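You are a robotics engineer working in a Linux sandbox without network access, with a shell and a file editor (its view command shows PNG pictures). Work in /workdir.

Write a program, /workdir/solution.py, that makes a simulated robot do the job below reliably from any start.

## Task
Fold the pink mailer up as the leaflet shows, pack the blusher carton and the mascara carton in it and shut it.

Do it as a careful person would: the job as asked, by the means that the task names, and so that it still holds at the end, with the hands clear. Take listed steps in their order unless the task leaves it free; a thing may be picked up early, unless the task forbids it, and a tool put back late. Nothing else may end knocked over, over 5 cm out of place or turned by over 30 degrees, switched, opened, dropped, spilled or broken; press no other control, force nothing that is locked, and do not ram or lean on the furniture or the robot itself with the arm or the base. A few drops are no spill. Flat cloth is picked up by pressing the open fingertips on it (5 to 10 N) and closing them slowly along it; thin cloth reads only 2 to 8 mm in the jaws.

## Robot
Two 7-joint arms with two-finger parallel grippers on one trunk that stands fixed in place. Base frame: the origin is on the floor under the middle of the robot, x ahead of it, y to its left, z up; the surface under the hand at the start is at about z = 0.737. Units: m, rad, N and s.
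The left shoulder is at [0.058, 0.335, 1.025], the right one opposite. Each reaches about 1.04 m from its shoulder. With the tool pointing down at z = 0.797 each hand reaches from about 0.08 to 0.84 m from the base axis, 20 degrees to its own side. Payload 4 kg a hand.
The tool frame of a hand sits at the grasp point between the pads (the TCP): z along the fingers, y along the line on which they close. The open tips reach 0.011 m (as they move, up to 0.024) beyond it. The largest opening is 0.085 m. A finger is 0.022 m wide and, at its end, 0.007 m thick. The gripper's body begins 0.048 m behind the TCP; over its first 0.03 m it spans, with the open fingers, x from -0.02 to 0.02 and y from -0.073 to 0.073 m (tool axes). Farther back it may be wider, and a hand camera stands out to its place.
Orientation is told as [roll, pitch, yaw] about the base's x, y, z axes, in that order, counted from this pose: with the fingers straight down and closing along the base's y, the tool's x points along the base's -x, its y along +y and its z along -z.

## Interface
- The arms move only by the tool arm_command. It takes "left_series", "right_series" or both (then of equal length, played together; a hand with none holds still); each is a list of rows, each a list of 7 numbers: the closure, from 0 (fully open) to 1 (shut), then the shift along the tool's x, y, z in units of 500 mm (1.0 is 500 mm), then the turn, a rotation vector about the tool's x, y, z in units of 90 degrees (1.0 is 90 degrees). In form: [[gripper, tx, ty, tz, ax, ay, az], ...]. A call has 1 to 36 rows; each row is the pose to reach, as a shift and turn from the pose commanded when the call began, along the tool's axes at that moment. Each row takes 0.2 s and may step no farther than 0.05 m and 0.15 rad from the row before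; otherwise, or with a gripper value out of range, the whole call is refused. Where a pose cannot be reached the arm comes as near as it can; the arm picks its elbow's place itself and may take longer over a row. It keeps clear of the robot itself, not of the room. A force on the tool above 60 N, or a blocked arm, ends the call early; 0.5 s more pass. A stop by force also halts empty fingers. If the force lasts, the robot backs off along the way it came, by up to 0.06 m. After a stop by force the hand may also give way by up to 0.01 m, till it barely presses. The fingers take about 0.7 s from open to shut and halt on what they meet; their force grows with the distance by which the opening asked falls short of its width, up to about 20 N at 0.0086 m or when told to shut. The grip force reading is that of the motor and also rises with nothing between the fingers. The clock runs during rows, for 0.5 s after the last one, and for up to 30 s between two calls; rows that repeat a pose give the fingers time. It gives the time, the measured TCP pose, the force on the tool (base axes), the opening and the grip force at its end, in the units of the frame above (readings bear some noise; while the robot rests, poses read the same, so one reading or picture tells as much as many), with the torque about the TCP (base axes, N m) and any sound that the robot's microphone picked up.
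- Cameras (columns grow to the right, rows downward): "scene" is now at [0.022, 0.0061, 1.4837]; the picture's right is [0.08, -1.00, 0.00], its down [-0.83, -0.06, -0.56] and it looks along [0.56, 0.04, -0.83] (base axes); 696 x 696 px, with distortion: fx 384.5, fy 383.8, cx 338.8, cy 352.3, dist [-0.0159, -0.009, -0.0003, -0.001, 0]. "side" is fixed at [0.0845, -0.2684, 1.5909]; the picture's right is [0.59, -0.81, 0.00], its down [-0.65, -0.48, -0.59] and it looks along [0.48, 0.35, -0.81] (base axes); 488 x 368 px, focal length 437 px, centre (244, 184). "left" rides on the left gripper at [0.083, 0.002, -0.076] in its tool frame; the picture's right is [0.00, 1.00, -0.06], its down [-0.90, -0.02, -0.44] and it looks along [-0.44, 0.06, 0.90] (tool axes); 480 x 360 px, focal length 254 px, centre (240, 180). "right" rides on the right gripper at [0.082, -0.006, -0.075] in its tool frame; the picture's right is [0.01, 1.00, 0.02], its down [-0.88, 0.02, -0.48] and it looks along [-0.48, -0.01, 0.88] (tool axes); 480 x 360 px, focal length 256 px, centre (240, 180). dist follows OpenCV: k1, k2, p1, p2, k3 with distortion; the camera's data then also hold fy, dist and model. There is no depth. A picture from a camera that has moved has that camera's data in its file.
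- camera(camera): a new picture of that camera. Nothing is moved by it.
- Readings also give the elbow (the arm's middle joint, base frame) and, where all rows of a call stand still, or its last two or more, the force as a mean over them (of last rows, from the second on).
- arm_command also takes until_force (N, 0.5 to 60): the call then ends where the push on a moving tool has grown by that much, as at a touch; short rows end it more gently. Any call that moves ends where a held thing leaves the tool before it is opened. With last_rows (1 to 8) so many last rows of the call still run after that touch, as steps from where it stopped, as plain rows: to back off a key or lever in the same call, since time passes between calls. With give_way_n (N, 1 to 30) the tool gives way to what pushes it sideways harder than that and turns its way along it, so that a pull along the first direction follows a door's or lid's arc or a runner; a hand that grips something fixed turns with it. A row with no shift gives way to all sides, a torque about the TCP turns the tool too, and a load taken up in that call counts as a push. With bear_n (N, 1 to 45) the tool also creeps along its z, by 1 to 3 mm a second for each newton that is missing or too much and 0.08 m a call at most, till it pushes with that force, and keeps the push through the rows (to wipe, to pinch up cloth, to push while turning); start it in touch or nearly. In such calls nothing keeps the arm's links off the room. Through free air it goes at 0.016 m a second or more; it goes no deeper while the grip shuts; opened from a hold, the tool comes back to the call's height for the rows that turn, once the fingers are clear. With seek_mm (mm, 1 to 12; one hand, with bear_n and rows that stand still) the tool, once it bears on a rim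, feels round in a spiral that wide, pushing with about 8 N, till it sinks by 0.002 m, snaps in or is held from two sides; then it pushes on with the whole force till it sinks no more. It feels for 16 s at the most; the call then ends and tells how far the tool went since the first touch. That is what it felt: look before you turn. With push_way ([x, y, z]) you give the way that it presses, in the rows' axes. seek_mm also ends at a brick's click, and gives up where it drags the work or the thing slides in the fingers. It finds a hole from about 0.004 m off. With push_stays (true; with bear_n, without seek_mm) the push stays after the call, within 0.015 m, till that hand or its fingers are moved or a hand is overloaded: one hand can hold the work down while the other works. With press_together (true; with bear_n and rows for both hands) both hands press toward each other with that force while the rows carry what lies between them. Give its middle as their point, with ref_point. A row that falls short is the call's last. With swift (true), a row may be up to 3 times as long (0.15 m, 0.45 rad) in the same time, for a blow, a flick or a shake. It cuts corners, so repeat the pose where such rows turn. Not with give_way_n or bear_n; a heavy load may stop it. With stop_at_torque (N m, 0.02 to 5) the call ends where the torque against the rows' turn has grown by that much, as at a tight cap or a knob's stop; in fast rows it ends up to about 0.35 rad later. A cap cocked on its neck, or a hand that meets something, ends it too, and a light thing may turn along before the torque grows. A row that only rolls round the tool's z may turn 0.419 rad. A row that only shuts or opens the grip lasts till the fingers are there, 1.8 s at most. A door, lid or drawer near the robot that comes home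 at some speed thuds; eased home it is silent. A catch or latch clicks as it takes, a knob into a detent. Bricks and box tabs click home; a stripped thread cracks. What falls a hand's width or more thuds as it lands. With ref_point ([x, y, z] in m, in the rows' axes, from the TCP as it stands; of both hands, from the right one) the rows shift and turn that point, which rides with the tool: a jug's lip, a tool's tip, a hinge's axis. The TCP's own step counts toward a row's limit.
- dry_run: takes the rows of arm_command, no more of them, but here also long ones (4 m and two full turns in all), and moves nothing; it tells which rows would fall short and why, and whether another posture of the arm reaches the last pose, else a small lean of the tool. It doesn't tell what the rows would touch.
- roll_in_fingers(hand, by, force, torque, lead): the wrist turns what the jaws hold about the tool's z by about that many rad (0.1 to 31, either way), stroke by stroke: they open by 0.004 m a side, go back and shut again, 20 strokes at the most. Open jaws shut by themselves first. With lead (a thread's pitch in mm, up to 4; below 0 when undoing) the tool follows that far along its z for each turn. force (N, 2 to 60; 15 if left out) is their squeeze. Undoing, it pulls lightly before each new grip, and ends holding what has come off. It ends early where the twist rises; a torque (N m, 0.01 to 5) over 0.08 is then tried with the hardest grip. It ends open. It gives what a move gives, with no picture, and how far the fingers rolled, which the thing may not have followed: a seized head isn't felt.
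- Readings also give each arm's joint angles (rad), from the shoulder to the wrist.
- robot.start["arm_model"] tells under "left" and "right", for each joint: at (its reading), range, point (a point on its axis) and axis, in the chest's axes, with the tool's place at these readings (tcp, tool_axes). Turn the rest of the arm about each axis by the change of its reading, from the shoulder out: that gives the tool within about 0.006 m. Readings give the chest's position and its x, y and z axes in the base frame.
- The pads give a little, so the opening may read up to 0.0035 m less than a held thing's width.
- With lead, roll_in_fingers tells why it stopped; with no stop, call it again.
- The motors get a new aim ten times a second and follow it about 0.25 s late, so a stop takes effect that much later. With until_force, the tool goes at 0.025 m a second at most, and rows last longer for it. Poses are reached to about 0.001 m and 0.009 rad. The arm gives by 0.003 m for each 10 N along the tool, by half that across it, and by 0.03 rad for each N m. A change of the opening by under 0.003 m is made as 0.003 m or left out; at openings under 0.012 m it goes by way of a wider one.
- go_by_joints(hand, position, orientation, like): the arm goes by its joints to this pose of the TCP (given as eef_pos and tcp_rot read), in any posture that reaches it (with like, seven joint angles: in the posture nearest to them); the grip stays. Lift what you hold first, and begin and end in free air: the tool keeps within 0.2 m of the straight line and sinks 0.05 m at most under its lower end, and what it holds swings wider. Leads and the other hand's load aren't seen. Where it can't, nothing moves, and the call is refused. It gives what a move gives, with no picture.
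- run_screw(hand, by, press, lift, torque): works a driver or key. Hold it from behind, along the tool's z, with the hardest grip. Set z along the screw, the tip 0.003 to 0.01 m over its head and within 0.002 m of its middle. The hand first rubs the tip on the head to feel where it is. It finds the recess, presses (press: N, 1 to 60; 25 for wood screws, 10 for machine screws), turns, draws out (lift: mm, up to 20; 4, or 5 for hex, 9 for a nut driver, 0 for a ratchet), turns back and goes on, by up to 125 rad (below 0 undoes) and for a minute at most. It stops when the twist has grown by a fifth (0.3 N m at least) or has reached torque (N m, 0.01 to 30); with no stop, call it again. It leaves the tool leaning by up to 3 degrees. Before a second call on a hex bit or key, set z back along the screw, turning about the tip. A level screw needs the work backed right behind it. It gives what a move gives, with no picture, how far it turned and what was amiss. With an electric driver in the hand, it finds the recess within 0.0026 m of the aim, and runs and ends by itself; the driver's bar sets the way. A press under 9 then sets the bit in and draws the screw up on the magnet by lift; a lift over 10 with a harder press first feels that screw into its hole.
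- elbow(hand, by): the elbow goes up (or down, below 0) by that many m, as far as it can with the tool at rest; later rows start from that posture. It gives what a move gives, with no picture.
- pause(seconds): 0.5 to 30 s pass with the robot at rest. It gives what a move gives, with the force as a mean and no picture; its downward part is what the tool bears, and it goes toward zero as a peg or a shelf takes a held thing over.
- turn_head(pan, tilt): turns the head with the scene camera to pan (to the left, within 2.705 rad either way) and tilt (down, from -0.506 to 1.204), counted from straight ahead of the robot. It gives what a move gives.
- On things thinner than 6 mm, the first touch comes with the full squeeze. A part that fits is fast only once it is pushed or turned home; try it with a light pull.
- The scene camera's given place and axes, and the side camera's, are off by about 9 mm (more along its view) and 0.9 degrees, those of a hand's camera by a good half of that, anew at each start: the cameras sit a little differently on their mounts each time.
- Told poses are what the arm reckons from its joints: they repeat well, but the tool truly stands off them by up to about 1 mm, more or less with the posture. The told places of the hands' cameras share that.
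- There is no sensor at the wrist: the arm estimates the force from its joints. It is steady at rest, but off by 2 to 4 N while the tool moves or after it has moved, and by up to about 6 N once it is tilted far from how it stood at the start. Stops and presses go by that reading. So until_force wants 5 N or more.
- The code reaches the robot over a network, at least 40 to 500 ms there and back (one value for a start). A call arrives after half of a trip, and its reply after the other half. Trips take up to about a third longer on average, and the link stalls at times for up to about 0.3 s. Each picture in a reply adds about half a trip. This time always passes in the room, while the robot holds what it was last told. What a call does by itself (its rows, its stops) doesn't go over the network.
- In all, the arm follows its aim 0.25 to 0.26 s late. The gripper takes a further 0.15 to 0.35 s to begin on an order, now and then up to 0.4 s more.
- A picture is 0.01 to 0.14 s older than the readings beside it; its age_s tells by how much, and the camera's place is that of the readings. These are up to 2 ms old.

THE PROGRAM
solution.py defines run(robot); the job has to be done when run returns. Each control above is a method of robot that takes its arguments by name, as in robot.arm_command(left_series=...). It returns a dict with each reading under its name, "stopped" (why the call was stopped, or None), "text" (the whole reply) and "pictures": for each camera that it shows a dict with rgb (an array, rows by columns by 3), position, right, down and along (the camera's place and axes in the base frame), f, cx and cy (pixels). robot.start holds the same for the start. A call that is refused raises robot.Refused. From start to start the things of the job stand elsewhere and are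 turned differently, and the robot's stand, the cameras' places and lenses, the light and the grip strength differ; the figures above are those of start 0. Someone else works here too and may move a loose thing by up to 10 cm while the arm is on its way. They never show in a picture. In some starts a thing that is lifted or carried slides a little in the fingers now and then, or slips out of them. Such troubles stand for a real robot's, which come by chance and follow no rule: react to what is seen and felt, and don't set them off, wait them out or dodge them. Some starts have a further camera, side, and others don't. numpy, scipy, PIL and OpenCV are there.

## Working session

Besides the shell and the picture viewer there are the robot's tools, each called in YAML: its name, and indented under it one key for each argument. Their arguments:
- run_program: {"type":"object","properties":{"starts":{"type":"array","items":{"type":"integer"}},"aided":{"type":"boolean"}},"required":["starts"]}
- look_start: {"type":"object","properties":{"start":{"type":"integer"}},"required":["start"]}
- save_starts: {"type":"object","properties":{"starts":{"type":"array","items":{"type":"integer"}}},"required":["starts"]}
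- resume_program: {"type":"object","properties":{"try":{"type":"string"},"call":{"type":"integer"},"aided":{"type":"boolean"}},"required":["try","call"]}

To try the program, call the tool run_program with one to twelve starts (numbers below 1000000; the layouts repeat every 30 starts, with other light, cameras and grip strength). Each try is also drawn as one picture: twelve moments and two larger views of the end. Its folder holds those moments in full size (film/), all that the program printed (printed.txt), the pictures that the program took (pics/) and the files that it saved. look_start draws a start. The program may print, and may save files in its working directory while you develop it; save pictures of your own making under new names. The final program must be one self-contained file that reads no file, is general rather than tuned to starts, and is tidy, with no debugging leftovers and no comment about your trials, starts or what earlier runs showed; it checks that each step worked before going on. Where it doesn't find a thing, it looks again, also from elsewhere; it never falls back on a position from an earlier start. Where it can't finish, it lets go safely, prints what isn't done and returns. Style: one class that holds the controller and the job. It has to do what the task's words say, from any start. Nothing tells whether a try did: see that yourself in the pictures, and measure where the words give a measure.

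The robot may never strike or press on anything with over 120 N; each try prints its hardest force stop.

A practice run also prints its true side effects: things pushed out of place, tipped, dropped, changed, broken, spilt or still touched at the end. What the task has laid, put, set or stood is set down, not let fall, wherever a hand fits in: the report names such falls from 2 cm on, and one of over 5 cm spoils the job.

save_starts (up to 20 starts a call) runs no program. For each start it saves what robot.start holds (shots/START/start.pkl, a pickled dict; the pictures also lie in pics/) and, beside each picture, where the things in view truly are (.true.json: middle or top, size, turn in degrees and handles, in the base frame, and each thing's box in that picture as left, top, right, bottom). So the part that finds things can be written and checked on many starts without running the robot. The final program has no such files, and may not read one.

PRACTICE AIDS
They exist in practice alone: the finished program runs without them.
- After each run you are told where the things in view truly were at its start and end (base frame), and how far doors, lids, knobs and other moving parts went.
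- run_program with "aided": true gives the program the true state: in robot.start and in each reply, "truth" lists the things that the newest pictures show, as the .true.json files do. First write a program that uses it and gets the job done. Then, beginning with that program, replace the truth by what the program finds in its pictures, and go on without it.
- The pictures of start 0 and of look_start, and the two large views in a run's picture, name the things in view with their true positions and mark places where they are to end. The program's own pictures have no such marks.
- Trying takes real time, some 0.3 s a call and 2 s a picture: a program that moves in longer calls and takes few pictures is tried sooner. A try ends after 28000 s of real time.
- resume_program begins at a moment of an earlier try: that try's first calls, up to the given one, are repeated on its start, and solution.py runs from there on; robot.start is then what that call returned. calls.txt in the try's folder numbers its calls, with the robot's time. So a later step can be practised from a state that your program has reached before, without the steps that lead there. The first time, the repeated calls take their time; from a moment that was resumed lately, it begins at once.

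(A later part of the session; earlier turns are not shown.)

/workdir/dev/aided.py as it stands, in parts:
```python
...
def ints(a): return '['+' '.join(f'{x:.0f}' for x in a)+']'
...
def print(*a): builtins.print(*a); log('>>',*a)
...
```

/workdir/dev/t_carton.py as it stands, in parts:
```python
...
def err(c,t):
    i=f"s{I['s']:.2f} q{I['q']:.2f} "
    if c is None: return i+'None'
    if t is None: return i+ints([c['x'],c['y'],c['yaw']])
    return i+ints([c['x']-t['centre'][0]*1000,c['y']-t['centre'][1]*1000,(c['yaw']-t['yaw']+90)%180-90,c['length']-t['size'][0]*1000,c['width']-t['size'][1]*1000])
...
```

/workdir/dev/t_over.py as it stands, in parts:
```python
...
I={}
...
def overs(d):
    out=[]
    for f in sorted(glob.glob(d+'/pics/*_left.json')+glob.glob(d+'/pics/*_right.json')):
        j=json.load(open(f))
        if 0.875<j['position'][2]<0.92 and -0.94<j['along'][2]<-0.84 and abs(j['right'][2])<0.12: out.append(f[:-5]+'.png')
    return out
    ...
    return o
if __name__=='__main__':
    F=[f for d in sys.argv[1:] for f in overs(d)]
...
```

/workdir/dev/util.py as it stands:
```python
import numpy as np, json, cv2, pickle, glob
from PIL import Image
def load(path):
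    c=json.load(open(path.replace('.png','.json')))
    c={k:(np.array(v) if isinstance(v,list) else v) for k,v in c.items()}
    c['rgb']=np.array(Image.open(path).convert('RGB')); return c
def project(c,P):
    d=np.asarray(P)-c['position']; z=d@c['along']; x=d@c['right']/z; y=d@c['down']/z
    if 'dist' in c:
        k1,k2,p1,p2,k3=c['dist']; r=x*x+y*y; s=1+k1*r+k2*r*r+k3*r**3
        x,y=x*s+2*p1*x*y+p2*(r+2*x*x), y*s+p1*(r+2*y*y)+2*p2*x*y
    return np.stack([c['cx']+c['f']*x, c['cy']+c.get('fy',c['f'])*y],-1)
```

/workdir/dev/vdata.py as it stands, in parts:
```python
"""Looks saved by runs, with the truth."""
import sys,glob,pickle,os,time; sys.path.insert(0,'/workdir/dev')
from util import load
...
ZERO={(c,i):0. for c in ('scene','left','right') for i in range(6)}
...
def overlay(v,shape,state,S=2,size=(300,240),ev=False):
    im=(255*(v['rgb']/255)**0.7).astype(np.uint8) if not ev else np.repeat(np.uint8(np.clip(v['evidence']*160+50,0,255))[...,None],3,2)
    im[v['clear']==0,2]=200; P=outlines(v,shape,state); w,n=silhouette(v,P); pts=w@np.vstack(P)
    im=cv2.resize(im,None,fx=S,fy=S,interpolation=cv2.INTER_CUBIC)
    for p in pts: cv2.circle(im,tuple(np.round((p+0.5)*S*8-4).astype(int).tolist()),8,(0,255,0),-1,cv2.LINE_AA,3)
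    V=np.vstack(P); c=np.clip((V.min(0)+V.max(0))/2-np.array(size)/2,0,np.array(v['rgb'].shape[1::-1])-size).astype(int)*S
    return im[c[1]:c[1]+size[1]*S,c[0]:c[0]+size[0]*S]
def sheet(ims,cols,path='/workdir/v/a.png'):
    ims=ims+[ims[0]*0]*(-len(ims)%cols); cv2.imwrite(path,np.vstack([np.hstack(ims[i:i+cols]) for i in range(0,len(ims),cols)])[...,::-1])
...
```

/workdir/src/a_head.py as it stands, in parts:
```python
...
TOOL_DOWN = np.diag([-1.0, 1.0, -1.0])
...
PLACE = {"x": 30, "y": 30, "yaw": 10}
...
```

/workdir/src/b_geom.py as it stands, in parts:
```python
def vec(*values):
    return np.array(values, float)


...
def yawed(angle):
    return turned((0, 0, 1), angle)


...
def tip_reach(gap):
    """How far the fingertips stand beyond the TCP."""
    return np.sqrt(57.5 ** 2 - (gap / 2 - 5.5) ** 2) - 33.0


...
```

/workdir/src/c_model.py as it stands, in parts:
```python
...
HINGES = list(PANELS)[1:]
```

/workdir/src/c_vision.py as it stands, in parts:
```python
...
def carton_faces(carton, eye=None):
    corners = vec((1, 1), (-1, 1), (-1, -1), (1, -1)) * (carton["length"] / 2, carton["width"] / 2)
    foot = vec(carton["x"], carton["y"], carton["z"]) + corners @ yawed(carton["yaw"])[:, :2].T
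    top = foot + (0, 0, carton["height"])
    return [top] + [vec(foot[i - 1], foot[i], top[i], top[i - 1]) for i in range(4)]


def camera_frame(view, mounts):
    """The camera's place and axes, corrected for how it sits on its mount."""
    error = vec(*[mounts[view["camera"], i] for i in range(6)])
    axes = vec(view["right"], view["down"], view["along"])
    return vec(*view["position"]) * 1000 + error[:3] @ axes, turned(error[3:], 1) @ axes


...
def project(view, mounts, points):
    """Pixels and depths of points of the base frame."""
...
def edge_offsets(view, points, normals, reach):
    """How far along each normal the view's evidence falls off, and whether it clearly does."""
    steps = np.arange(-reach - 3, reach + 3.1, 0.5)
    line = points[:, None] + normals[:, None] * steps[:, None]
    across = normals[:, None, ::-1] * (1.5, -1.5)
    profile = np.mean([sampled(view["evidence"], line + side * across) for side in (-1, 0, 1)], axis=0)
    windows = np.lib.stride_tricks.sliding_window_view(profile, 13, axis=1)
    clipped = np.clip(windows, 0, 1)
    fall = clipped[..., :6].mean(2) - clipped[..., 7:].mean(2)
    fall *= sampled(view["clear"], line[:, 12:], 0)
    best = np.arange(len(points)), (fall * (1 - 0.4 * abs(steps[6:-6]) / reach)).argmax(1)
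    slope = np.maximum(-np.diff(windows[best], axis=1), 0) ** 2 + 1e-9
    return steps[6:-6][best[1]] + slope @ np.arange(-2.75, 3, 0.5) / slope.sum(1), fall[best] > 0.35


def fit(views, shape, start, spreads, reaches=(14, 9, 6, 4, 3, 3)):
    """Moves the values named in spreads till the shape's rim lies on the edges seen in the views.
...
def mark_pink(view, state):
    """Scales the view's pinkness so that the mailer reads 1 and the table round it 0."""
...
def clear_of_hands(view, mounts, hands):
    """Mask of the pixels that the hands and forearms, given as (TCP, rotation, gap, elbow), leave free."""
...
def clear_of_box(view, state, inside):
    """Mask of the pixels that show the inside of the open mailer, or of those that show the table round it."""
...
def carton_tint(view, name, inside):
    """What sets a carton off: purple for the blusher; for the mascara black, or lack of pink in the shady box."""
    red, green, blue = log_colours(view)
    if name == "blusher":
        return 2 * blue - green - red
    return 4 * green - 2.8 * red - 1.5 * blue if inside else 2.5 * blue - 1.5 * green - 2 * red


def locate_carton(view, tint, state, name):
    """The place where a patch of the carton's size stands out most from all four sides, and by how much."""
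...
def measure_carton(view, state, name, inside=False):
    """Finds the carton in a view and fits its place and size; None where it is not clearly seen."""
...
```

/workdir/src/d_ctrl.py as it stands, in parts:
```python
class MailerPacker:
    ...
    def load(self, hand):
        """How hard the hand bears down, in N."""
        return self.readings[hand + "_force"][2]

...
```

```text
truly, parts that move: pink mailer left front ear turns from 90 (shut) to 0 (open) degrees: -0 at the start, -26.7 to 152.4 on the way, 89.4 at the end; pink mailer front wall turns from 90 (shut) to 0 (open) degrees: 0 at the start, 0 to 146 on the way, 89.2 at the end; pink mailer left outer wall turns from 90 (shut) to 0 (open) degrees: -0 at the start, -0 to 90.4 on the way, 89.6 at the end; pink mailer left wall top turns from 90 (shut) to 0 (open) degrees: -0 at the start, -0 to 98.4 on the way, 93.1 at the end; pink mailer left inner wall turns from 90 (shut) to 0 (open) degrees: -0 at the start, -0 to 108.3 on the way, 86.2 at the end; pink mailer right front ear turns from 90 (shut) to 0 (open) degrees: -0 at the start, -26.7 to 150.9 on the way, 89.4 at the end; pink mailer right inner wall turns from 90 (shut) to 0 (open) degrees: -0 at the start, -0 to 108.8 on the way, 85.1 at the end; pink mailer right wall top turns from 90 (shut) to 0 (open) degrees: -0 at the start, -0 to 99 on the way, 94.2 at the end
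The mailer is folded, packed and shut.

start 123: the program ran to its end; ended at 717 s after 356 calls; force stops 0; side effects: none; picture: runs/051_start123/film.png
truly, at the start (base frame, m): pink mailer middle [0.385, -0.13, 0.732], turned -73.0 degrees; blusher carton middle [0.567, -0.378, 0.739], turned -86.0 degrees; pink mailer inside top [0.388, -0.129, 0.733], turned -73.0 degrees; mascara carton middle [0.535, 0.204, 0.739], turned -18.0 degrees; pink mailer left back ear middle [0.431, -0.004, 0.732], turned to 0.0 degrees (shut 90.0, open 0.0); pink mailer left lid wing middle [0.513, 0.013, 0.732], turned to 0.0 degrees (shut 90.0, open 0.0); pink mailer left wall top middle [0.34, 0.018, 0.732], turned to -0.0 degrees (shut 90.0, open 0.0); pink mailer left inner wall middle [0.33, 0.05, 0.732], turned to -0.0 degrees (shut 90.0, open 0.0); pink mailer left outer wall middle [0.35, -0.015, 0.732], turned to -0.0 degrees (shut 90.0, open 0.0); pink mailer right inner wall middle [0.439, -0.311, 0.732], turned to -0.0 degrees (shut 90.0, open 0.0); pink mailer right wall top middle [0.429, -0.279, 0.732], turned to -0.0 degrees (shut 90.0, open 0.0); pink mailer back wall middle [0.464, -0.106, 0.732], turned to -0.0 degrees (shut 90.0, open 0.0); pink mailer lid middle [0.542, -0.083, 0.732], turned to -0.0 degrees (shut 90.0, open 0.0); pink mailer right outer wall middle [0.419, -0.245, 0.732], turned to -0.0 degrees (shut 90.0, open 0.0); pink mailer right back ear middle [0.494, -0.21, 0.732], turned to 0.0 degrees (shut 90.0, open 0.0); pink mailer tuck flap middle [0.616, -0.06, 0.732], turned to -0.0 degrees (shut 90.0, open 0.0)
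truly, at the end (base frame, m): pink mailer middle [0.4, -0.023, 0.732], turned -89.0 degrees; pink mailer inside top [0.404, -0.023, 0.733], turned -89.0 degrees; mascara carton middle [0.435, -0.023, 0.742], turned -89.0 degrees; pink mailer left wall top middle [0.399, 0.062, 0.794], turned to 94.4 degrees (shut 90.0, open 0.0); pink mailer right wall top middle [0.401, -0.108, 0.794], turned to 94.0 degrees (shut 90.0, open 0.0); pink mailer left outer wall middle [0.398, 0.065, 0.763], turned to 89.6 degrees (shut 90.0, open 0.0); pink mailer right outer wall middle [0.401, -0.112, 0.763], turned to 89.6 degrees (shut 90.0, open 0.0); pink mailer left lid wing middle [0.4, 0.052, 0.769], turned to 93.5 degrees (shut 90.0, open 0.0); pink mailer left back ear middle [0.427, 0.062, 0.761], turned to 89.5 degrees (shut 90.0, open 0.0); pink mailer right lid wing middle [0.402, -0.1, 0.769], turned to 91.4 degrees (shut 90.0, open 0.0); pink mailer left inner wall middle [0.399, 0.058, 0.763], turned to 85.0 degrees (shut 90.0, open 0.0); pink mailer right inner wall middle [0.401, -0.105, 0.763], turned to 85.3 degrees (shut 90.0, open 0.0); pink mailer right back ear middle [0.429, -0.108, 0.761], turned to 89.5 degrees (shut 90.0, open 0.0); pink mailer left front ear middle [0.369, 0.062, 0.762], turned to 89.4 degrees (shut 90.0, open 0.0); pink mailer right front ear middle [0.372, -0.109, 0.762], turned to 89.4 degrees (shut 90.0, open 0.0); pink mailer lid middle [0.4, -0.023, 0.792], turned to 91.5 degrees (shut 90.0, open 0.0)
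truly, parts that move: pink mailer left back ear turns from 90 (shut) to 0 (open) degrees: 0 at the start, -51.7 to 149.8 on the way, 89.5 at the end; pink mailer left lid wing turns from 90 (shut) to 0 (open) degrees: 0 at the start, 0 to 161.8 on the way, 93.5 at the end; pink mailer left wall top turns from 90 (shut) to 0 (open) degrees: -0 at the start, -0 to 99.2 on the way, 94.4 at the end; pink mailer left inner wall turns from 90 (shut) to 0 (open) degrees: -0 at the start, -0 to 110.8 on the way, 85 at the end; pink mailer left outer wall turns from 90 (shut) to 0 (open) degrees: -0 at the start, -0 to 90.4 on the way, 89.6 at the end; pink mailer right inner wall turns from 90 (shut) to 0 (open) degrees: -0 at the start, -0 to 109.7 on the way, 85.3 at the end; pink mailer right wall top turns from 90 (shut) to 0 (open) degrees: -0 at the start, -0 to 98.9 on the way, 94 at the end; pink mailer back wall turns from 90 (shut) to 0 (open) degrees: -0 at the start, -0 to 152.9 on the way, 89.7 at the end
Setback: the blusher is no longer where it was seen.
The mailer is folded, packed and shut.

start 124: the program ran to its end; ended at 679 s after 351 calls; force stops 0; side effects: none; picture: runs/051_start124/film.png
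truly, at the start (base frame, m): pink mailer middle [0.515, 0.035, 0.747], turned -90.0 degrees; blusher carton middle [0.611, -0.309, 0.754], turned -93.0 degrees; pink mailer inside top [0.519, 0.035, 0.748], turned -90.0 degrees; mascara carton middle [0.698, 0.335, 0.754], turned -109.0 degrees; pink mailer left inner wall middle [0.515, 0.223, 0.747], turned to -0.0 degrees (shut 90.0, open 0.0); pink mailer left wall top middle [0.515, 0.189, 0.747], turned to -0.0 degrees (shut 90.0, open 0.0); pink mailer left outer wall middle [0.515, 0.155, 0.747], turned to -0.0 degrees (shut 90.0, open 0.0); pink mailer right inner wall middle [0.516, -0.154, 0.747], turned to -0.0 degrees (shut 90.0, open 0.0); pink mailer right wall top middle [0.516, -0.12, 0.747], turned to -0.0 degrees (shut 90.0, open 0.0); pink mailer right outer wall middle [0.516, -0.085, 0.747], turned to -0.0 degrees (shut 90.0, open 0.0); pink mailer left front ear middle [0.433, 0.142, 0.747], turned to -0.0 degrees (shut 90.0, open 0.0); pink mailer right back ear middle [0.597, -0.073, 0.747], turned to 0.0 degrees (shut 90.0, open 0.0); pink mailer right front ear middle [0.434, -0.073, 0.747], turned to -0.0 degrees (shut 90.0, open 0.0); pink mailer left back ear middle [0.597, 0.142, 0.747], turned to 0.0 degrees (shut 90.0, open 0.0); pink mailer right lid wing middle [0.68, -0.065, 0.747], turned to 0.0 degrees (shut 90.0, open 0.0); pink mailer back wall middle [0.598, 0.035, 0.747], turned to -0.0 degrees (shut 90.0, open 0.0)
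truly, at the end (base frame, m): pink mailer middle [0.543, 0.031, 0.747], turned -88.0 degrees; blusher carton middle [0.532, 0.03, 0.757], turned -88.0 degrees; pink mailer inside top [0.547, 0.031, 0.748], turned -88.0 degrees; mascara carton middle [0.58, 0.029, 0.757], turned -88.0 degrees; pink mailer right wall top middle [0.545, -0.054, 0.81], turned to 94.3 degrees (shut 90.0, open 0.0); pink mailer left wall top middle [0.54, 0.116, 0.81], turned to 92.7 degrees (shut 90.0, open 0.0); pink mailer right outer wall middle [0.545, -0.058, 0.779], turned to 89.6 degrees (shut 90.0, open 0.0); pink mailer left outer wall middle [0.54, 0.119, 0.779], turned to 89.6 degrees (shut 90.0, open 0.0); pink mailer right lid wing middle [0.546, -0.046, 0.784], turned to 89.7 degrees (shut 90.0, open 0.0); pink mailer left lid wing middle [0.542, 0.106, 0.785], turned to 94.0 degrees (shut 90.0, open 0.0); pink mailer right inner wall middle [0.545, -0.05, 0.779], turned to 85.0 degrees (shut 90.0, open 0.0); pink mailer right front ear middle [0.516, -0.055, 0.777], turned to 89.4 degrees (shut 90.0, open 0.0); pink mailer left inner wall middle [0.541, 0.112, 0.779], turned to 86.7 degrees (shut 90.0, open 0.0); pink mailer left back ear middle [0.569, 0.117, 0.776], turned to 89.5 degrees (shut 90.0, open 0.0); pink mailer right back ear middle [0.573, -0.053, 0.776], turned to 89.5 degrees (shut 90.0, open 0.0); pink mailer left front ear middle [0.511, 0.115, 0.777], turned to 89.4 degrees (shut 90.0, open 0.0)
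truly, parts that move: pink mailer left inner wall turns from 90 (shut) to 0 (open) degrees: -0 at the start, -0 to 108.9 on the way, 86.7 at the end; pink mailer left wall top turns from 90 (shut) to 0 (open) degrees: -0 at the start, -0 to 99.2 on the way, 92.7 at the end; pink mailer left outer wall turns from 90 (shut) to 0 (open) degrees: -0 at the start, -0 to 90.4 on the way, 89.6 at the end; pink mailer right inner wall turns from 90 (shut) to 0 (open) degrees: -0 at the start, -37 to 107.6 on the way, 85 at the end; pink mailer right wall top turns from 90 (shut) to 0 (open) degrees: -0 at the start, -0 to 99.2 on the way, 94.3 at the end; pink mailer right outer wall turns from 90 (shut) to 0 (open) degrees: -0 at the start, -0 to 91 on the way, 89.6 at the end; pink mailer left front ear turns from 90 (shut) to 0 (open) degrees: -0 at the start, -27.9 to 151.8 on the way, 89.4 at the end; pink mailer right back ear turns from 90 (shut) to 0 (open) degrees: 0 at the start, -47.9 to 145.1 on the way, 89.5 at the end
The mailer is folded, packed and shut.

start 125: the program ran to its end; ended at 694 s after 345 calls; force stops 0; side effects: none; picture: runs/051_start125/film.png
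truly, at the start (base frame, m): pink mailer middle [0.404, 0.111, 0.737], turned -102.0 degrees; blusher carton middle [0.53, -0.31, 0.744], turned -110.0 degrees; pink mailer inside top [0.408, 0.11, 0.738], turned -102.0 degrees; mascara carton middle [0.551, 0.268, 0.744], turned -149.0 degrees; pink mailer right lid wing middle [0.544, -0.021, 0.737], turned to 0.0 degrees (shut 90.0, open 0.0); pink mailer right back ear middle [0.461, -0.011, 0.737], turned to 0.0 degrees (shut 90.0, open 0.0); pink mailer left back ear middle [0.506, 0.199, 0.737], turned to 0.0 degrees (shut 90.0, open 0.0); pink mailer left wall top middle [0.436, 0.262, 0.737], turned to -0.0 degrees (shut 90.0, open 0.0); pink mailer left outer wall middle [0.429, 0.228, 0.737], turned to -0.0 degrees (shut 90.0, open 0.0); pink mailer left inner wall middle [0.443, 0.296, 0.737], turned to -0.0 degrees (shut 90.0, open 0.0); pink mailer right inner wall middle [0.364, -0.074, 0.737], turned to -0.0 degrees (shut 90.0, open 0.0); pink mailer left lid wing middle [0.585, 0.175, 0.737], turned to 0.0 degrees (shut 90.0, open 0.0); pink mailer right wall top middle [0.371, -0.04, 0.737], turned to -0.0 degrees (shut 90.0, open 0.0); pink mailer right outer wall middle [0.379, -0.006, 0.737], turned to -0.0 degrees (shut 90.0, open 0.0); pink mailer left front ear middle [0.346, 0.233, 0.737], turned to -0.0 degrees (shut 90.0, open 0.0); pink mailer back wall middle [0.485, 0.094, 0.737], turned to -0.0 degrees (shut 90.0, open 0.0)
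truly, at the end (base frame, m): pink mailer middle [0.431, 0.032, 0.737], turned -90.0 degrees; blusher carton middle [0.423, 0.031, 0.747], turned -90.0 degrees; pink mailer inside top [0.435, 0.032, 0.738], turned -90.0 degrees; mascara carton middle [0.466, 0.033, 0.747], turned -90.0 degrees; pink mailer right wall top middle [0.431, -0.053, 0.8], turned to 94.3 degrees (shut 90.0, open 0.0); pink mailer left wall top middle [0.43, 0.117, 0.8], turned to 92.7 degrees (shut 90.0, open 0.0); pink mailer right outer wall middle [0.431, -0.057, 0.769], turned to 89.6 degrees (shut 90.0, open 0.0); pink mailer left outer wall middle [0.43, 0.12, 0.769], turned to 89.6 degrees (shut 90.0, open 0.0); pink mailer right lid wing middle [0.433, -0.044, 0.774], turned to 92.7 degrees (shut 90.0, open 0.0); pink mailer right inner wall middle [0.431, -0.05, 0.769], turned to 85.0 degrees (shut 90.0, open 0.0); pink mailer left lid wing middle [0.432, 0.108, 0.774], turned to 93.0 degrees (shut 90.0, open 0.0); pink mailer right front ear middle [0.402, -0.053, 0.767], turned to 89.4 degrees (shut 90.0, open 0.0); pink mailer left inner wall middle [0.43, 0.113, 0.769], turned to 86.7 degrees (shut 90.0, open 0.0); pink mailer right back ear middle [0.459, -0.053, 0.766], turned to 89.5 degrees (shut 90.0, open 0.0); pink mailer left back ear middle [0.458, 0.117, 0.766], turned to 89.5 degrees (shut 90.0, open 0.0); pink mailer left front ear middle [0.401, 0.117, 0.767], turned to 89.4 degrees (shut 90.0, open 0.0)
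truly, parts that move: pink mailer right lid wing turns from 90 (shut) to 0 (open) degrees: 0 at the start, 0 to 159.4 on the way, 92.7 at the end; pink mailer right back ear turns from 90 (shut) to 0 (open) degrees: 0 at the start, -48.2 to 147.4 on the way, 89.5 at the end; pink mailer left back ear turns from 90 (shut) to 0 (open) degrees: 0 at the start, -48.2 to 148.1 on the way, 89.5 at the end; pink mailer left wall top turns from 90 (shut) to 0 (open) degrees: -0 at the start, -0 to 98.2 on the way, 92.7 at the end; pink mailer left outer wall turns from 90 (shut) to 0 (open) degrees: -0 at the start, -0 to 90.4 on the way, 89.6 at the end; pink mailer left inner wall turns from 90 (shut) to 0 (open) degrees: -0 at the start, -0 to 110.2 on the way, 86.7 at the end; pink mailer right inner wall turns from 90 (shut) to 0 (open) degrees: -0 at the start, -0 to 108.7 on the way, 85 at the end; pink mailer left lid wing turns from 90 (shut) to 0 (open) degrees: 0 at the start, -1.9 to 161 on the way, 93 at the end
The mailer is folded, packed and shut.

start 126: the program ran to its end; ended at 714 s after 345 calls; force stops 0; side effects: none; picture: runs/051_start126/film.png
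truly, at the start (base frame, m): pink mailer middle [0.369, -0.038, 0.743], turned -101.0 degrees; blusher carton middle [0.529, -0.274, 0.75], turned -74.0 degrees; pink mailer inside top [0.373, -0.039, 0.744], turned -101.0 degrees; mascara carton middle [0.499, 0.38, 0.75], turned -35.0 degrees; pink mailer right lid wing middle [0.512, -0.167, 0.743], turned to 0.0 degrees (shut 90.0, open 0.0); pink mailer right back ear middle [0.429, -0.159, 0.743], turned to 0.0 degrees (shut 90.0, open 0.0); pink mailer lid middle [0.531, -0.069, 0.743], turned to -0.0 degrees (shut 90.0, open 0.0); pink mailer tuck flap middle [0.607, -0.083, 0.743], turned to -0.0 degrees (shut 90.0, open 0.0); pink mailer back wall middle [0.451, -0.054, 0.743], turned to -0.0 degrees (shut 90.0, open 0.0); pink mailer right outer wall middle [0.347, -0.156, 0.743], turned to -0.0 degrees (shut 90.0, open 0.0); pink mailer right wall top middle [0.34, -0.19, 0.743], turned to -0.0 degrees (shut 90.0, open 0.0); pink mailer right inner wall middle [0.334, -0.224, 0.743], turned to -0.0 degrees (shut 90.0, open 0.0); pink mailer left inner wall middle [0.404, 0.147, 0.743], turned to -0.0 degrees (shut 90.0, open 0.0); pink mailer left wall top middle [0.398, 0.114, 0.743], turned to -0.0 degrees (shut 90.0, open 0.0); pink mailer left lid wing middle [0.549, 0.03, 0.743], turned to 0.0 degrees (shut 90.0, open 0.0); pink mailer left back ear middle [0.469, 0.052, 0.743], turned to 0.0 degrees (shut 90.0, open 0.0)
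truly, at the end (base frame, m): pink mailer middle [0.407, -0.044, 0.743], turned -90.0 degrees; blusher carton middle [0.396, -0.045, 0.753], turned 90.0 degrees; pink mailer inside top [0.411, -0.044, 0.744], turned -90.0 degrees; mascara carton middle [0.443, -0.042, 0.753], turned -90.0 degrees; pink mailer right wall top middle [0.408, -0.129, 0.806], turned to 93.6 degrees (shut 90.0, open 0.0); pink mailer left wall top middle [0.406, 0.041, 0.806], turned to 93.9 degrees (shut 90.0, open 0.0); pink mailer right outer wall middle [0.408, -0.133, 0.775], turned to 89.6 degrees (shut 90.0, open 0.0); pink mailer right lid wing middle [0.409, -0.12, 0.781], turned to 91.5 degrees (shut 90.0, open 0.0); pink mailer right inner wall middle [0.408, -0.125, 0.775], turned to 85.7 degrees (shut 90.0, open 0.0); pink mailer right front ear middle [0.378, -0.129, 0.773], turned to 89.4 degrees (shut 90.0, open 0.0); pink mailer right back ear middle [0.436, -0.129, 0.772], turned to 89.5 degrees (shut 90.0, open 0.0); pink mailer left outer wall middle [0.406, 0.045, 0.775], turned to 89.6 degrees (shut 90.0, open 0.0); pink mailer left lid wing middle [0.408, 0.033, 0.781], turned to 90.7 degrees (shut 90.0, open 0.0); pink mailer left inner wall middle [0.406, 0.037, 0.775], turned to 85.4 degrees (shut 90.0, open 0.0); pink mailer left back ear middle [0.435, 0.041, 0.772], turned to 89.5 degrees (shut 90.0, open 0.0); pink mailer left front ear middle [0.377, 0.041, 0.773], turned to 89.4 degrees (shut 90.0, open 0.0)
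truly, parts that move: pink mailer right lid wing turns from 90 (shut) to 0 (open) degrees: 0 at the start, -2.9 to 158.8 on the way, 91.5 at the end; pink mailer right back ear turns from 90 (shut) to 0 (open) degrees: 0 at the start, -54.8 to 148.4 on the way, 89.5 at the end; pink mailer lid turns from 90 (shut) to 0 (open) degrees: -0 at the start, -63.6 to 91.5 on the way, 91.5 at the end; pink mailer tuck flap turns from 90 (shut) to 0 (open) degrees: -0 at the start, -0 to 112.5 on the way, 88.1 at the end; pink mailer back wall turns from 90 (shut) to 0 (open) degrees: -0 at the start, -0 to 153.8 on the way, 91.2 at the end; pink mailer right outer wall turns from 90 (shut) to 0 (open) degrees: -0 at the start, -0 to 90.5 on the way, 89.6 at the end; pink mailer right wall top turns from 90 (shut) to 0 (open) degrees: -0 at the start, -0 to 98.6 on the way, 93.6 at the end; pink mailer right inner wall turns from 90 (shut) to 0 (open) degrees: -0 at the start, -0 to 109.4 on the way, 85.7 at the end
The mailer is folded, packed and shut.

start 127: the program ran to its end; ended at 668 s after 351 calls; force stops 0; side effects: none; picture: runs/051_start127/film.png
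truly, at the start (base frame, m): pink mailer middle [0.413, 0.0, 0.733], turned -85.0 degrees; blusher carton middle [0.576, -0.409, 0.74], turned -77.0 degrees; pink mailer inside top [0.417, 0.0, 0.734], turned -85.0 degrees; mascara carton middle [0.556, 0.193, 0.74], turned 144.0 degrees; pink mailer right inner wall middle [0.429, -0.188, 0.733], turned to -0.0 degrees (shut 90.0, open 0.0); pink mailer right wall top middle [0.426, -0.154, 0.733], turned to -0.0 degrees (shut 90.0, open 0.0); pink mailer right outer wall middle [0.423, -0.12, 0.733], turned to -0.0 degrees (shut 90.0, open 0.0); pink mailer left wall top middle [0.399, 0.154, 0.733], turned to -0.0 degrees (shut 90.0, open 0.0); pink mailer left outer wall middle [0.402, 0.12, 0.733], turned to -0.0 degrees (shut 90.0, open 0.0); pink mailer left inner wall middle [0.396, 0.188, 0.733], turned to -0.0 degrees (shut 90.0, open 0.0); pink mailer right back ear middle [0.504, -0.1, 0.733], turned to 0.0 degrees (shut 90.0, open 0.0); pink mailer left back ear middle [0.485, 0.114, 0.733], turned to 0.0 degrees (shut 90.0, open 0.0); pink mailer left front ear middle [0.322, 0.1, 0.733], turned to -0.0 degrees (shut 90.0, open 0.0); pink mailer right front ear middle [0.341, -0.114, 0.733], turned to -0.0 degrees (shut 90.0, open 0.0); pink mailer right lid wing middle [0.585, -0.085, 0.733], turned to 0.0 degrees (shut 90.0, open 0.0); pink mailer left lid wing middle [0.568, 0.114, 0.733], turned to 0.0 degrees (shut 90.0, open 0.0)
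truly, at the end (base frame, m): pink mailer middle [0.449, -0.028, 0.733], turned -91.0 degrees; blusher carton middle [0.44, -0.028, 0.743], turned 89.0 degrees; pink mailer inside top [0.453, -0.028, 0.734], turned -91.0 degrees; mascara carton middle [0.484, -0.027, 0.743], turned 89.0 degrees; pink mailer right wall top middle [0.447, -0.114, 0.796], turned to 94.1 degrees (shut 90.0, open 0.0); pink mailer left wall top middle [0.45, 0.057, 0.796], turned to 93.8 degrees (shut 90.0, open 0.0); pink mailer right outer wall middle [0.447, -0.117, 0.765], turned to 89.6 degrees (shut 90.0, open 0.0); pink mailer right lid wing middle [0.449, -0.105, 0.77], turned to 91.5 degrees (shut 90.0, open 0.0); pink mailer right inner wall middle [0.447, -0.11, 0.765], turned to 85.2 degrees (shut 90.0, open 0.0); pink mailer right back ear middle [0.475, -0.114, 0.762], turned to 89.5 degrees (shut 90.0, open 0.0); pink mailer right front ear middle [0.418, -0.113, 0.763], turned to 89.4 degrees (shut 90.0, open 0.0); pink mailer left outer wall middle [0.45, 0.06, 0.765], turned to 89.6 degrees (shut 90.0, open 0.0); pink mailer left lid wing middle [0.452, 0.048, 0.77], turned to 91.9 degrees (shut 90.0, open 0.0); pink mailer left inner wall middle [0.45, 0.053, 0.765], turned to 85.5 degrees (shut 90.0, open 0.0); pink mailer left front ear middle [0.421, 0.057, 0.763], turned to 89.4 degrees (shut 90.0, open 0.0); pink mailer left back ear middle [0.479, 0.056, 0.762], turned to 89.5 degrees (shut 90.0, open 0.0)
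truly, parts that move: pink mailer right inner wall turns from 90 (shut) to 0 (open) degrees: -0 at the start, -0 to 108.7 on the way, 85.2 at the end; pink mailer right wall top turns from 90 (shut) to 0 (open) degrees: -0 at the start, -0 to 99.2 on the way, 94.1 at the end; pink mailer right outer wall turns from 90 (shut) to 0 (open) degrees: -0 at the start, -0 to 90.5 on the way, 89.6 at the end; pink mailer left wall top turns from 90 (shut) to 0 (open) degrees: -0 at the start, -0 to 98.1 on the way, 93.8 at the end; pink mailer left outer wall turns from 90 (shut) to 0 (open) degrees: -0 at the start, -0 to 90.5 on the way, 89.6 at the end; pink mailer left inner wall turns from 90 (shut) to 0 (open) degrees: -0 at the start, -0 to 109.1 on the way, 85.5 at the end; pink mailer right back ear turns from 90 (shut) to 0 (open) degrees: 0 at the start, -48.7 to 149.1 on the way, 89.5 at the end; pink mailer left back ear turns from 90 (shut) to 0 (open) degrees: 0 at the start, -48.7 to 150.7 on the way, 89.5 at the end
Setback: the mascara does not lie in its place.
The mailer is folded, packed and shut.

start 128: the program ran to its end; ended at 673 s after 332 calls; force stops 0; side effects: none; picture: runs/051_start128/film.png
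truly, at the start (base frame, m): pink mailer middle [0.331, -0.046, 0.737], turned -87.0 degrees; blusher carton middle [0.517, -0.373, 0.744], turned -76.0 degrees; pink mailer inside top [0.335, -0.046, 0.739], turned -87.0 degrees; mascara carton middle [0.483, 0.328, 0.745], turned 33.0 degrees; pink mailer left lid wing middle [0.49, 0.062, 0.737], turned to 0.0 degrees (shut 90.0, open 0.0); pink mailer left back ear middle [0.407, 0.065, 0.737], turned to 0.0 degrees (shut 90.0, open 0.0); pink mailer tuck flap middle [0.573, -0.034, 0.737], turned to -0.0 degrees (shut 90.0, open 0.0); pink mailer lid middle [0.495, -0.038, 0.737], turned to -0.0 degrees (shut 90.0, open 0.0); mailer leaflet middle [0.773, 0.006, 0.868], turned -95.0 degrees; pink mailer back wall middle [0.414, -0.042, 0.737], turned to -0.0 degrees (shut 90.0, open 0.0); pink mailer right back ear middle [0.418, -0.15, 0.737], turned to 0.0 degrees (shut 90.0, open 0.0); pink mailer left wall top middle [0.324, 0.108, 0.737], turned to -0.0 degrees (shut 90.0, open 0.0); pink mailer left outer wall middle [0.325, 0.074, 0.737], turned to -0.0 degrees (shut 90.0, open 0.0); pink mailer left inner wall middle [0.322, 0.142, 0.737], turned to -0.0 degrees (shut 90.0, open 0.0); pink mailer right lid wing middle [0.5, -0.138, 0.737], turned to 0.0 degrees (shut 90.0, open 0.0); pink mailer right outer wall middle [0.337, -0.166, 0.737], turned to -0.0 degrees (shut 90.0, open 0.0)
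truly, at the end (base frame, m): pink mailer middle [0.408, -0.025, 0.737], turned -91.0 degrees; blusher carton middle [0.399, -0.024, 0.747], turned 89.0 degrees; pink mailer inside top [0.412, -0.026, 0.739], turned -91.0 degrees; mascara carton middle [0.444, -0.026, 0.748], turned 89.0 degrees; pink mailer right wall top middle [0.406, -0.111, 0.8], turned to 94.2 degrees (shut 90.0, open 0.0); pink mailer left wall top middle [0.41, 0.06, 0.8], turned to 94.0 degrees (shut 90.0, open 0.0); pink mailer right outer wall middle [0.406, -0.114, 0.769], turned to 89.6 degrees (shut 90.0, open 0.0); pink mailer right lid wing middle [0.408, -0.101, 0.775], turned to 92.6 degrees (shut 90.0, open 0.0); pink mailer left outer wall middle [0.41, 0.063, 0.769], turned to 89.6 degrees (shut 90.0, open 0.0); pink mailer right inner wall middle [0.407, -0.107, 0.769], turned to 85.1 degrees (shut 90.0, open 0.0); pink mailer right back ear middle [0.435, -0.111, 0.767], turned to 89.5 degrees (shut 90.0, open 0.0); pink mailer left lid wing middle [0.411, 0.051, 0.775], turned to 91.0 degrees (shut 90.0, open 0.0); pink mailer right front ear middle [0.377, -0.11, 0.767], turned to 89.4 degrees (shut 90.0, open 0.0); pink mailer left inner wall middle [0.41, 0.056, 0.769], turned to 85.3 degrees (shut 90.0, open 0.0); pink mailer left front ear middle [0.38, 0.06, 0.767], turned to 89.4 degrees (shut 90.0, open 0.0); pink mailer left back ear middle [0.438, 0.059, 0.767], turned to 89.5 degrees (shut 90.0, open 0.0)
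truly, parts that move: pink mailer left lid wing turns from 90 (shut) to 0 (open) degrees: 0 at the start, 0 to 158.3 on the way, 91 at the end; pink mailer left back ear turns from 90 (shut) to 0 (open) degrees: 0 at the start, -51.6 to 149.1 on the way, 89.5 at the end; pink mailer tuck flap turns from 90 (shut) to 0 (open) degrees: -0 at the start, -0 to 115.3 on the way, 88.1 at the end; pink mailer lid turns from 90 (shut) to 0 (open) degrees: -0 at the start, -63.3 to 91.5 on the way, 91.5 at the end; pink mailer back wall turns from 90 (shut) to 0 (open) degrees: -0 at the start, -0 to 152.9 on the way, 89.8 at the end; pink mailer right back ear turns from 90 (shut) to 0 (open) degrees: 0 at the start, -51.6 to 151.1 on the way, 89.5 at the end; pink mailer left wall top turns from 90 (shut) to 0 (open) degrees: -0 at the start, -0 to 98.3 on the way, 94 at the end; pink mailer left outer wall turns from 90 (shut) to 0 (open) degrees: -0 at the start, -0 to 90.5 on the way, 89.6 at the end
The mailer is folded, packed and shut.
```

```bash
cd /workdir; cat > dev/ends.py <<'E'
import sys,json; sys.path.insert(0,'/workdir/dev')
from vdata import *
ims=[]
def g(im): return (255*(im/max(120,np.percentile(im,99.5))).clip(0,1)**0.7).astype(np.uint8)
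for d in sys.argv[1:]:
    F=sorted(glob.glob(d+'/pics/*t.png')); J=lambda f:json.load(open(f[:-4]+'.json'))
    G=[f for f in F[-16:] if 0.955<J(f)['position'][2]<0.995 and J(f)['along'][2]<-0.85 and abs(J(f)['right'][2])<0.15]
    a=cv2.resize(g(load(G[-1])['rgb'][30:270,80:400]),(240,180),interpolation=cv2.INTER_AREA); cv2.putText(a,d.split('start')[-1],(3,15),0,0.5,(255,255,0),1)
    v=dict(load(sorted(glob.glob(d+'/pics/*scene.png'))[-1]),camera='scene'); p=vec(*J(G[-1])['position'])*1000+(83,0,-205)
    c=project(v,ZERO,p[None])[0][0].astype(int)
    b=cv2.resize(g(v['rgb'][c[1]-52:c[1]+53,c[0]-70:c[0]+70]),(240,180),interpolation=cv2.INTER_CUBIC); ims+=[a,b]
sheet(ims,6)
E
rm -f v/a.png; python dev/ends.py runs/051_*
```

```text
(no output)
```

View /workdir/v/a.png

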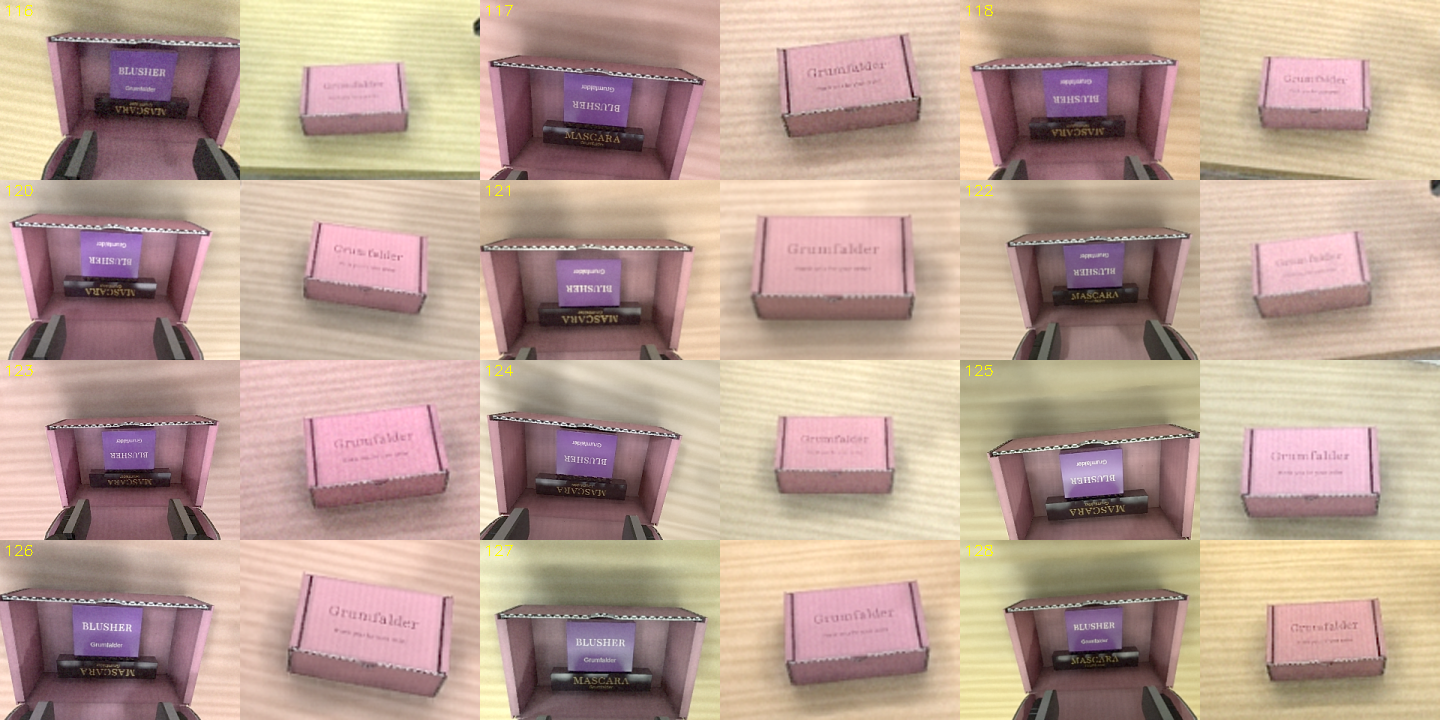

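```bash
cd /workdir; rm -f v/a.png; python - <<'E'
import sys,json; sys.path.insert(0,'/workdir/dev')
from t_over import *
J=lambda f:json.load(open(f[:-4]+'.json')); ims=[]
def add(f):
    a=cv2.resize((255*(load(f)['rgb']/255)**0.65).astype(np.uint8),(360,270),interpolation=cv2.INTER_AREA); cv2.putText(a,f.split('start')[-1].replace('/pics',''),(3,15),0,0.5,(255,255,0),1); ims.append(a)
for s in (117,127):
    F=sorted(glob.glob(f'/workdir/runs/051_start{s}/pics/*t.png'))
    G=[f for f in F[-32:] if 0.955<J(f)['position'][2]<0.995 and J(f)['along'][2]<-0.85 and abs(J(f)['right'][2])<0.15]
    print([g[-13:] for g in G])
    for f in G[:4]: add(f)
for f in overs('/workdir/runs/051_start123')[-2:]: add(f)
sheet(ims,4)
E
```

```text
['/321_left.png', '/331_left.png', '340_right.png', '350_right.png', '374_right.png']
['/308_left.png', '/318_left.png', '326_right.png', '336_right.png', '360_right.png']
```

View /workdir/v/a.png

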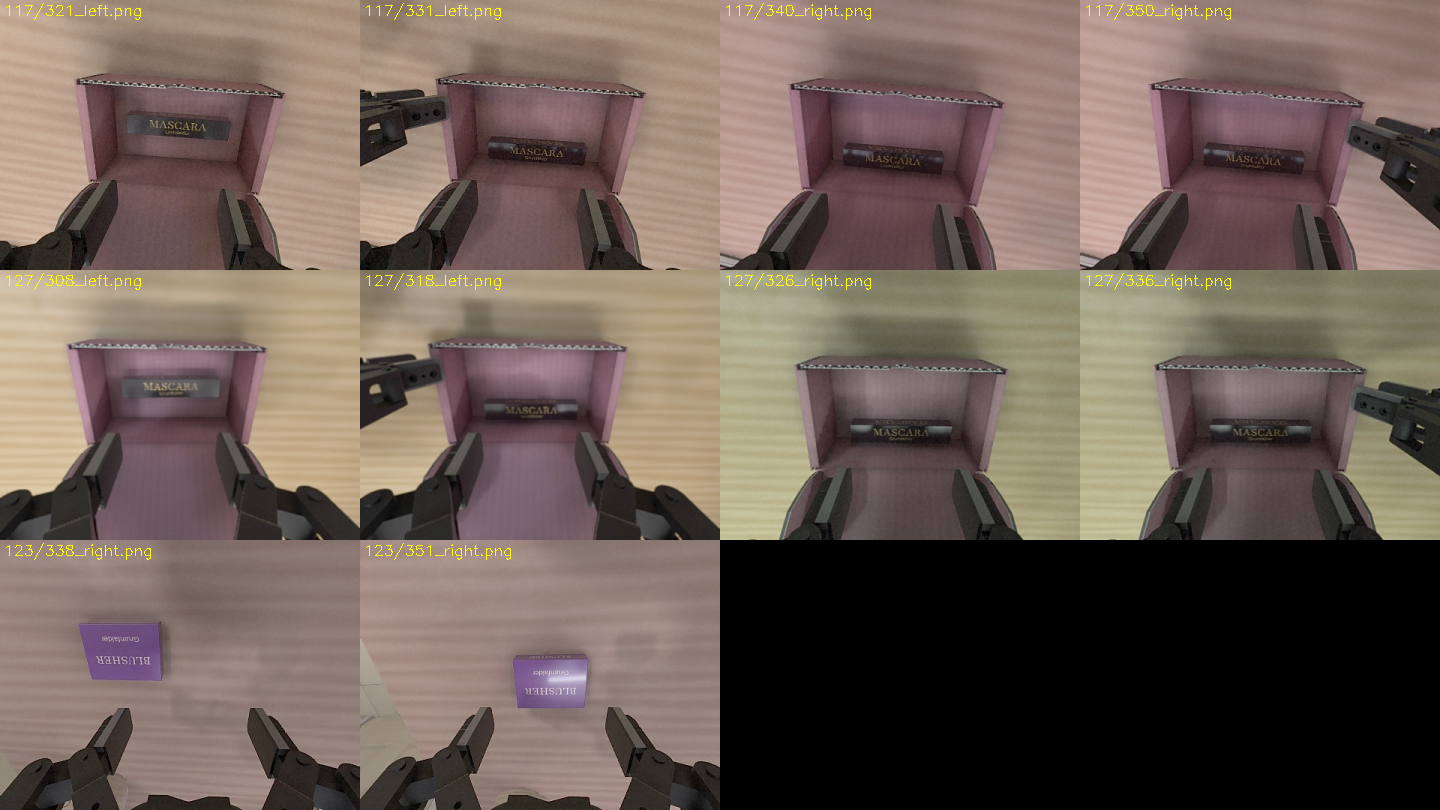

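```bash
cd /workdir; cat > dev/t_inbox.py <<'E'
"""Hand views into the box from any run; box pose from the camera's place, refined on the picture."""
import sys,json; sys.path.insert(0,'/workdir/dev')
from t_over import *
J=lambda f:json.load(open(f[:-4]+'.json'))
def inboxes(d):
    F=sorted(glob.glob(d+'/pics/*t.png'))
    return [f for f in F[-40:] if 0.955<J(f)['position'][2]<0.995 and J(f)['along'][2]<-0.85 and abs(J(f)['right'][2])<0.15 and abs(J(f)['position'][1])<0.09]
def setup(f):
    d=f[:f.index('/pics')]; v=dict(load(f),camera=f.split('_')[-1][:-4]); h=v['camera']
    pos=vec(*v['position'])*1000; s={**ZERO,**dict.fromkeys(HINGES,89.),'x':pos[0]+83,'y':pos[1],'z':pos[2]-76-140-tip_reach(60),'yaw':0.,'lid':-33,'flap':48}
    v['clear']=np.ones(v['rgb'].shape[:2],np.uint8); v['clear'][235:]=0
    for r in ((24,18,14,9),(9,6,4,3)): mark_pink(v,s); s,q=fit([v],box_faces,s,{**PLACE,'z':8},r)
    v['clear'][:]=1; v['clear']=clear_of_hands(v,ZERO,{h:(vec(s['x'],s['y'],s['z']+140+tip_reach(60)),yawed(s['yaw'])@TOOL_DOWN,60.,pos)})&clear_of_box(v,s,True)
    return v,{**s,'z':s['z']+3}
def corners(c,s): return ((carton_faces(c)[0]-(s['x'],s['y'],0))@yawed(s['yaw']))[:,:2]
if __name__=='__main__':
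    ims=[];e=[]
    for f in sys.argv[1:]:
        a,b=f.split('/'); v,s=setup(f'/workdir/runs/{a}/pics/{b}.png'); I['st']=None; c=measure_carton(v,s,'mascara',True)
        print(f,f"s{I['s']:.2f} q{I['q']:.2f}",c and (ints(corners(c,s).min(0)),ints(corners(c,s).max(0))))
        t=carton_tint(v,'mascara',True); v['evidence']=(t-np.median(t[v['clear']>0]))/1.5
        st=I['st'] or {**s,**vdata.locate_carton(v,t,s,'mascara')[0]}
        ims.append(overlay(v,carton_faces,st,1,(360,270))); e.append(overlay(v,carton_faces,st,1,(360,270),True))
    sheet(ims+e,len(e))
E
rm -f v/a.png; python dev/t_inbox.py 051_start117/331_left 051_start127/318_left 051_start117/350_right 051_start127/336_right; ls runs/051_start117/pics | grep '^33.*png' | tr '\n' ' '; ls runs/051_start127/pics | grep '^3[12].*png' | tr '\n' ' '
```

```text
051_start117/331_left s0.45 q0.00 None
051_start127/318_left s0.65 q0.62 ('[6 -60]', '[40 63]')
051_start117/350_right s0.56 q0.86 ('[11 -61]', '[37 59]')
051_start127/336_right s0.55 q0.61 ('[25 -59]', '[45 62]')
331_left.png 332_scene.png 335_scene.png 336_left.png 337_right.png 310_scene.png 318_left.png 321_scene.png 322_left.png 323_right.png 326_right.png 328_scene.png 
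```

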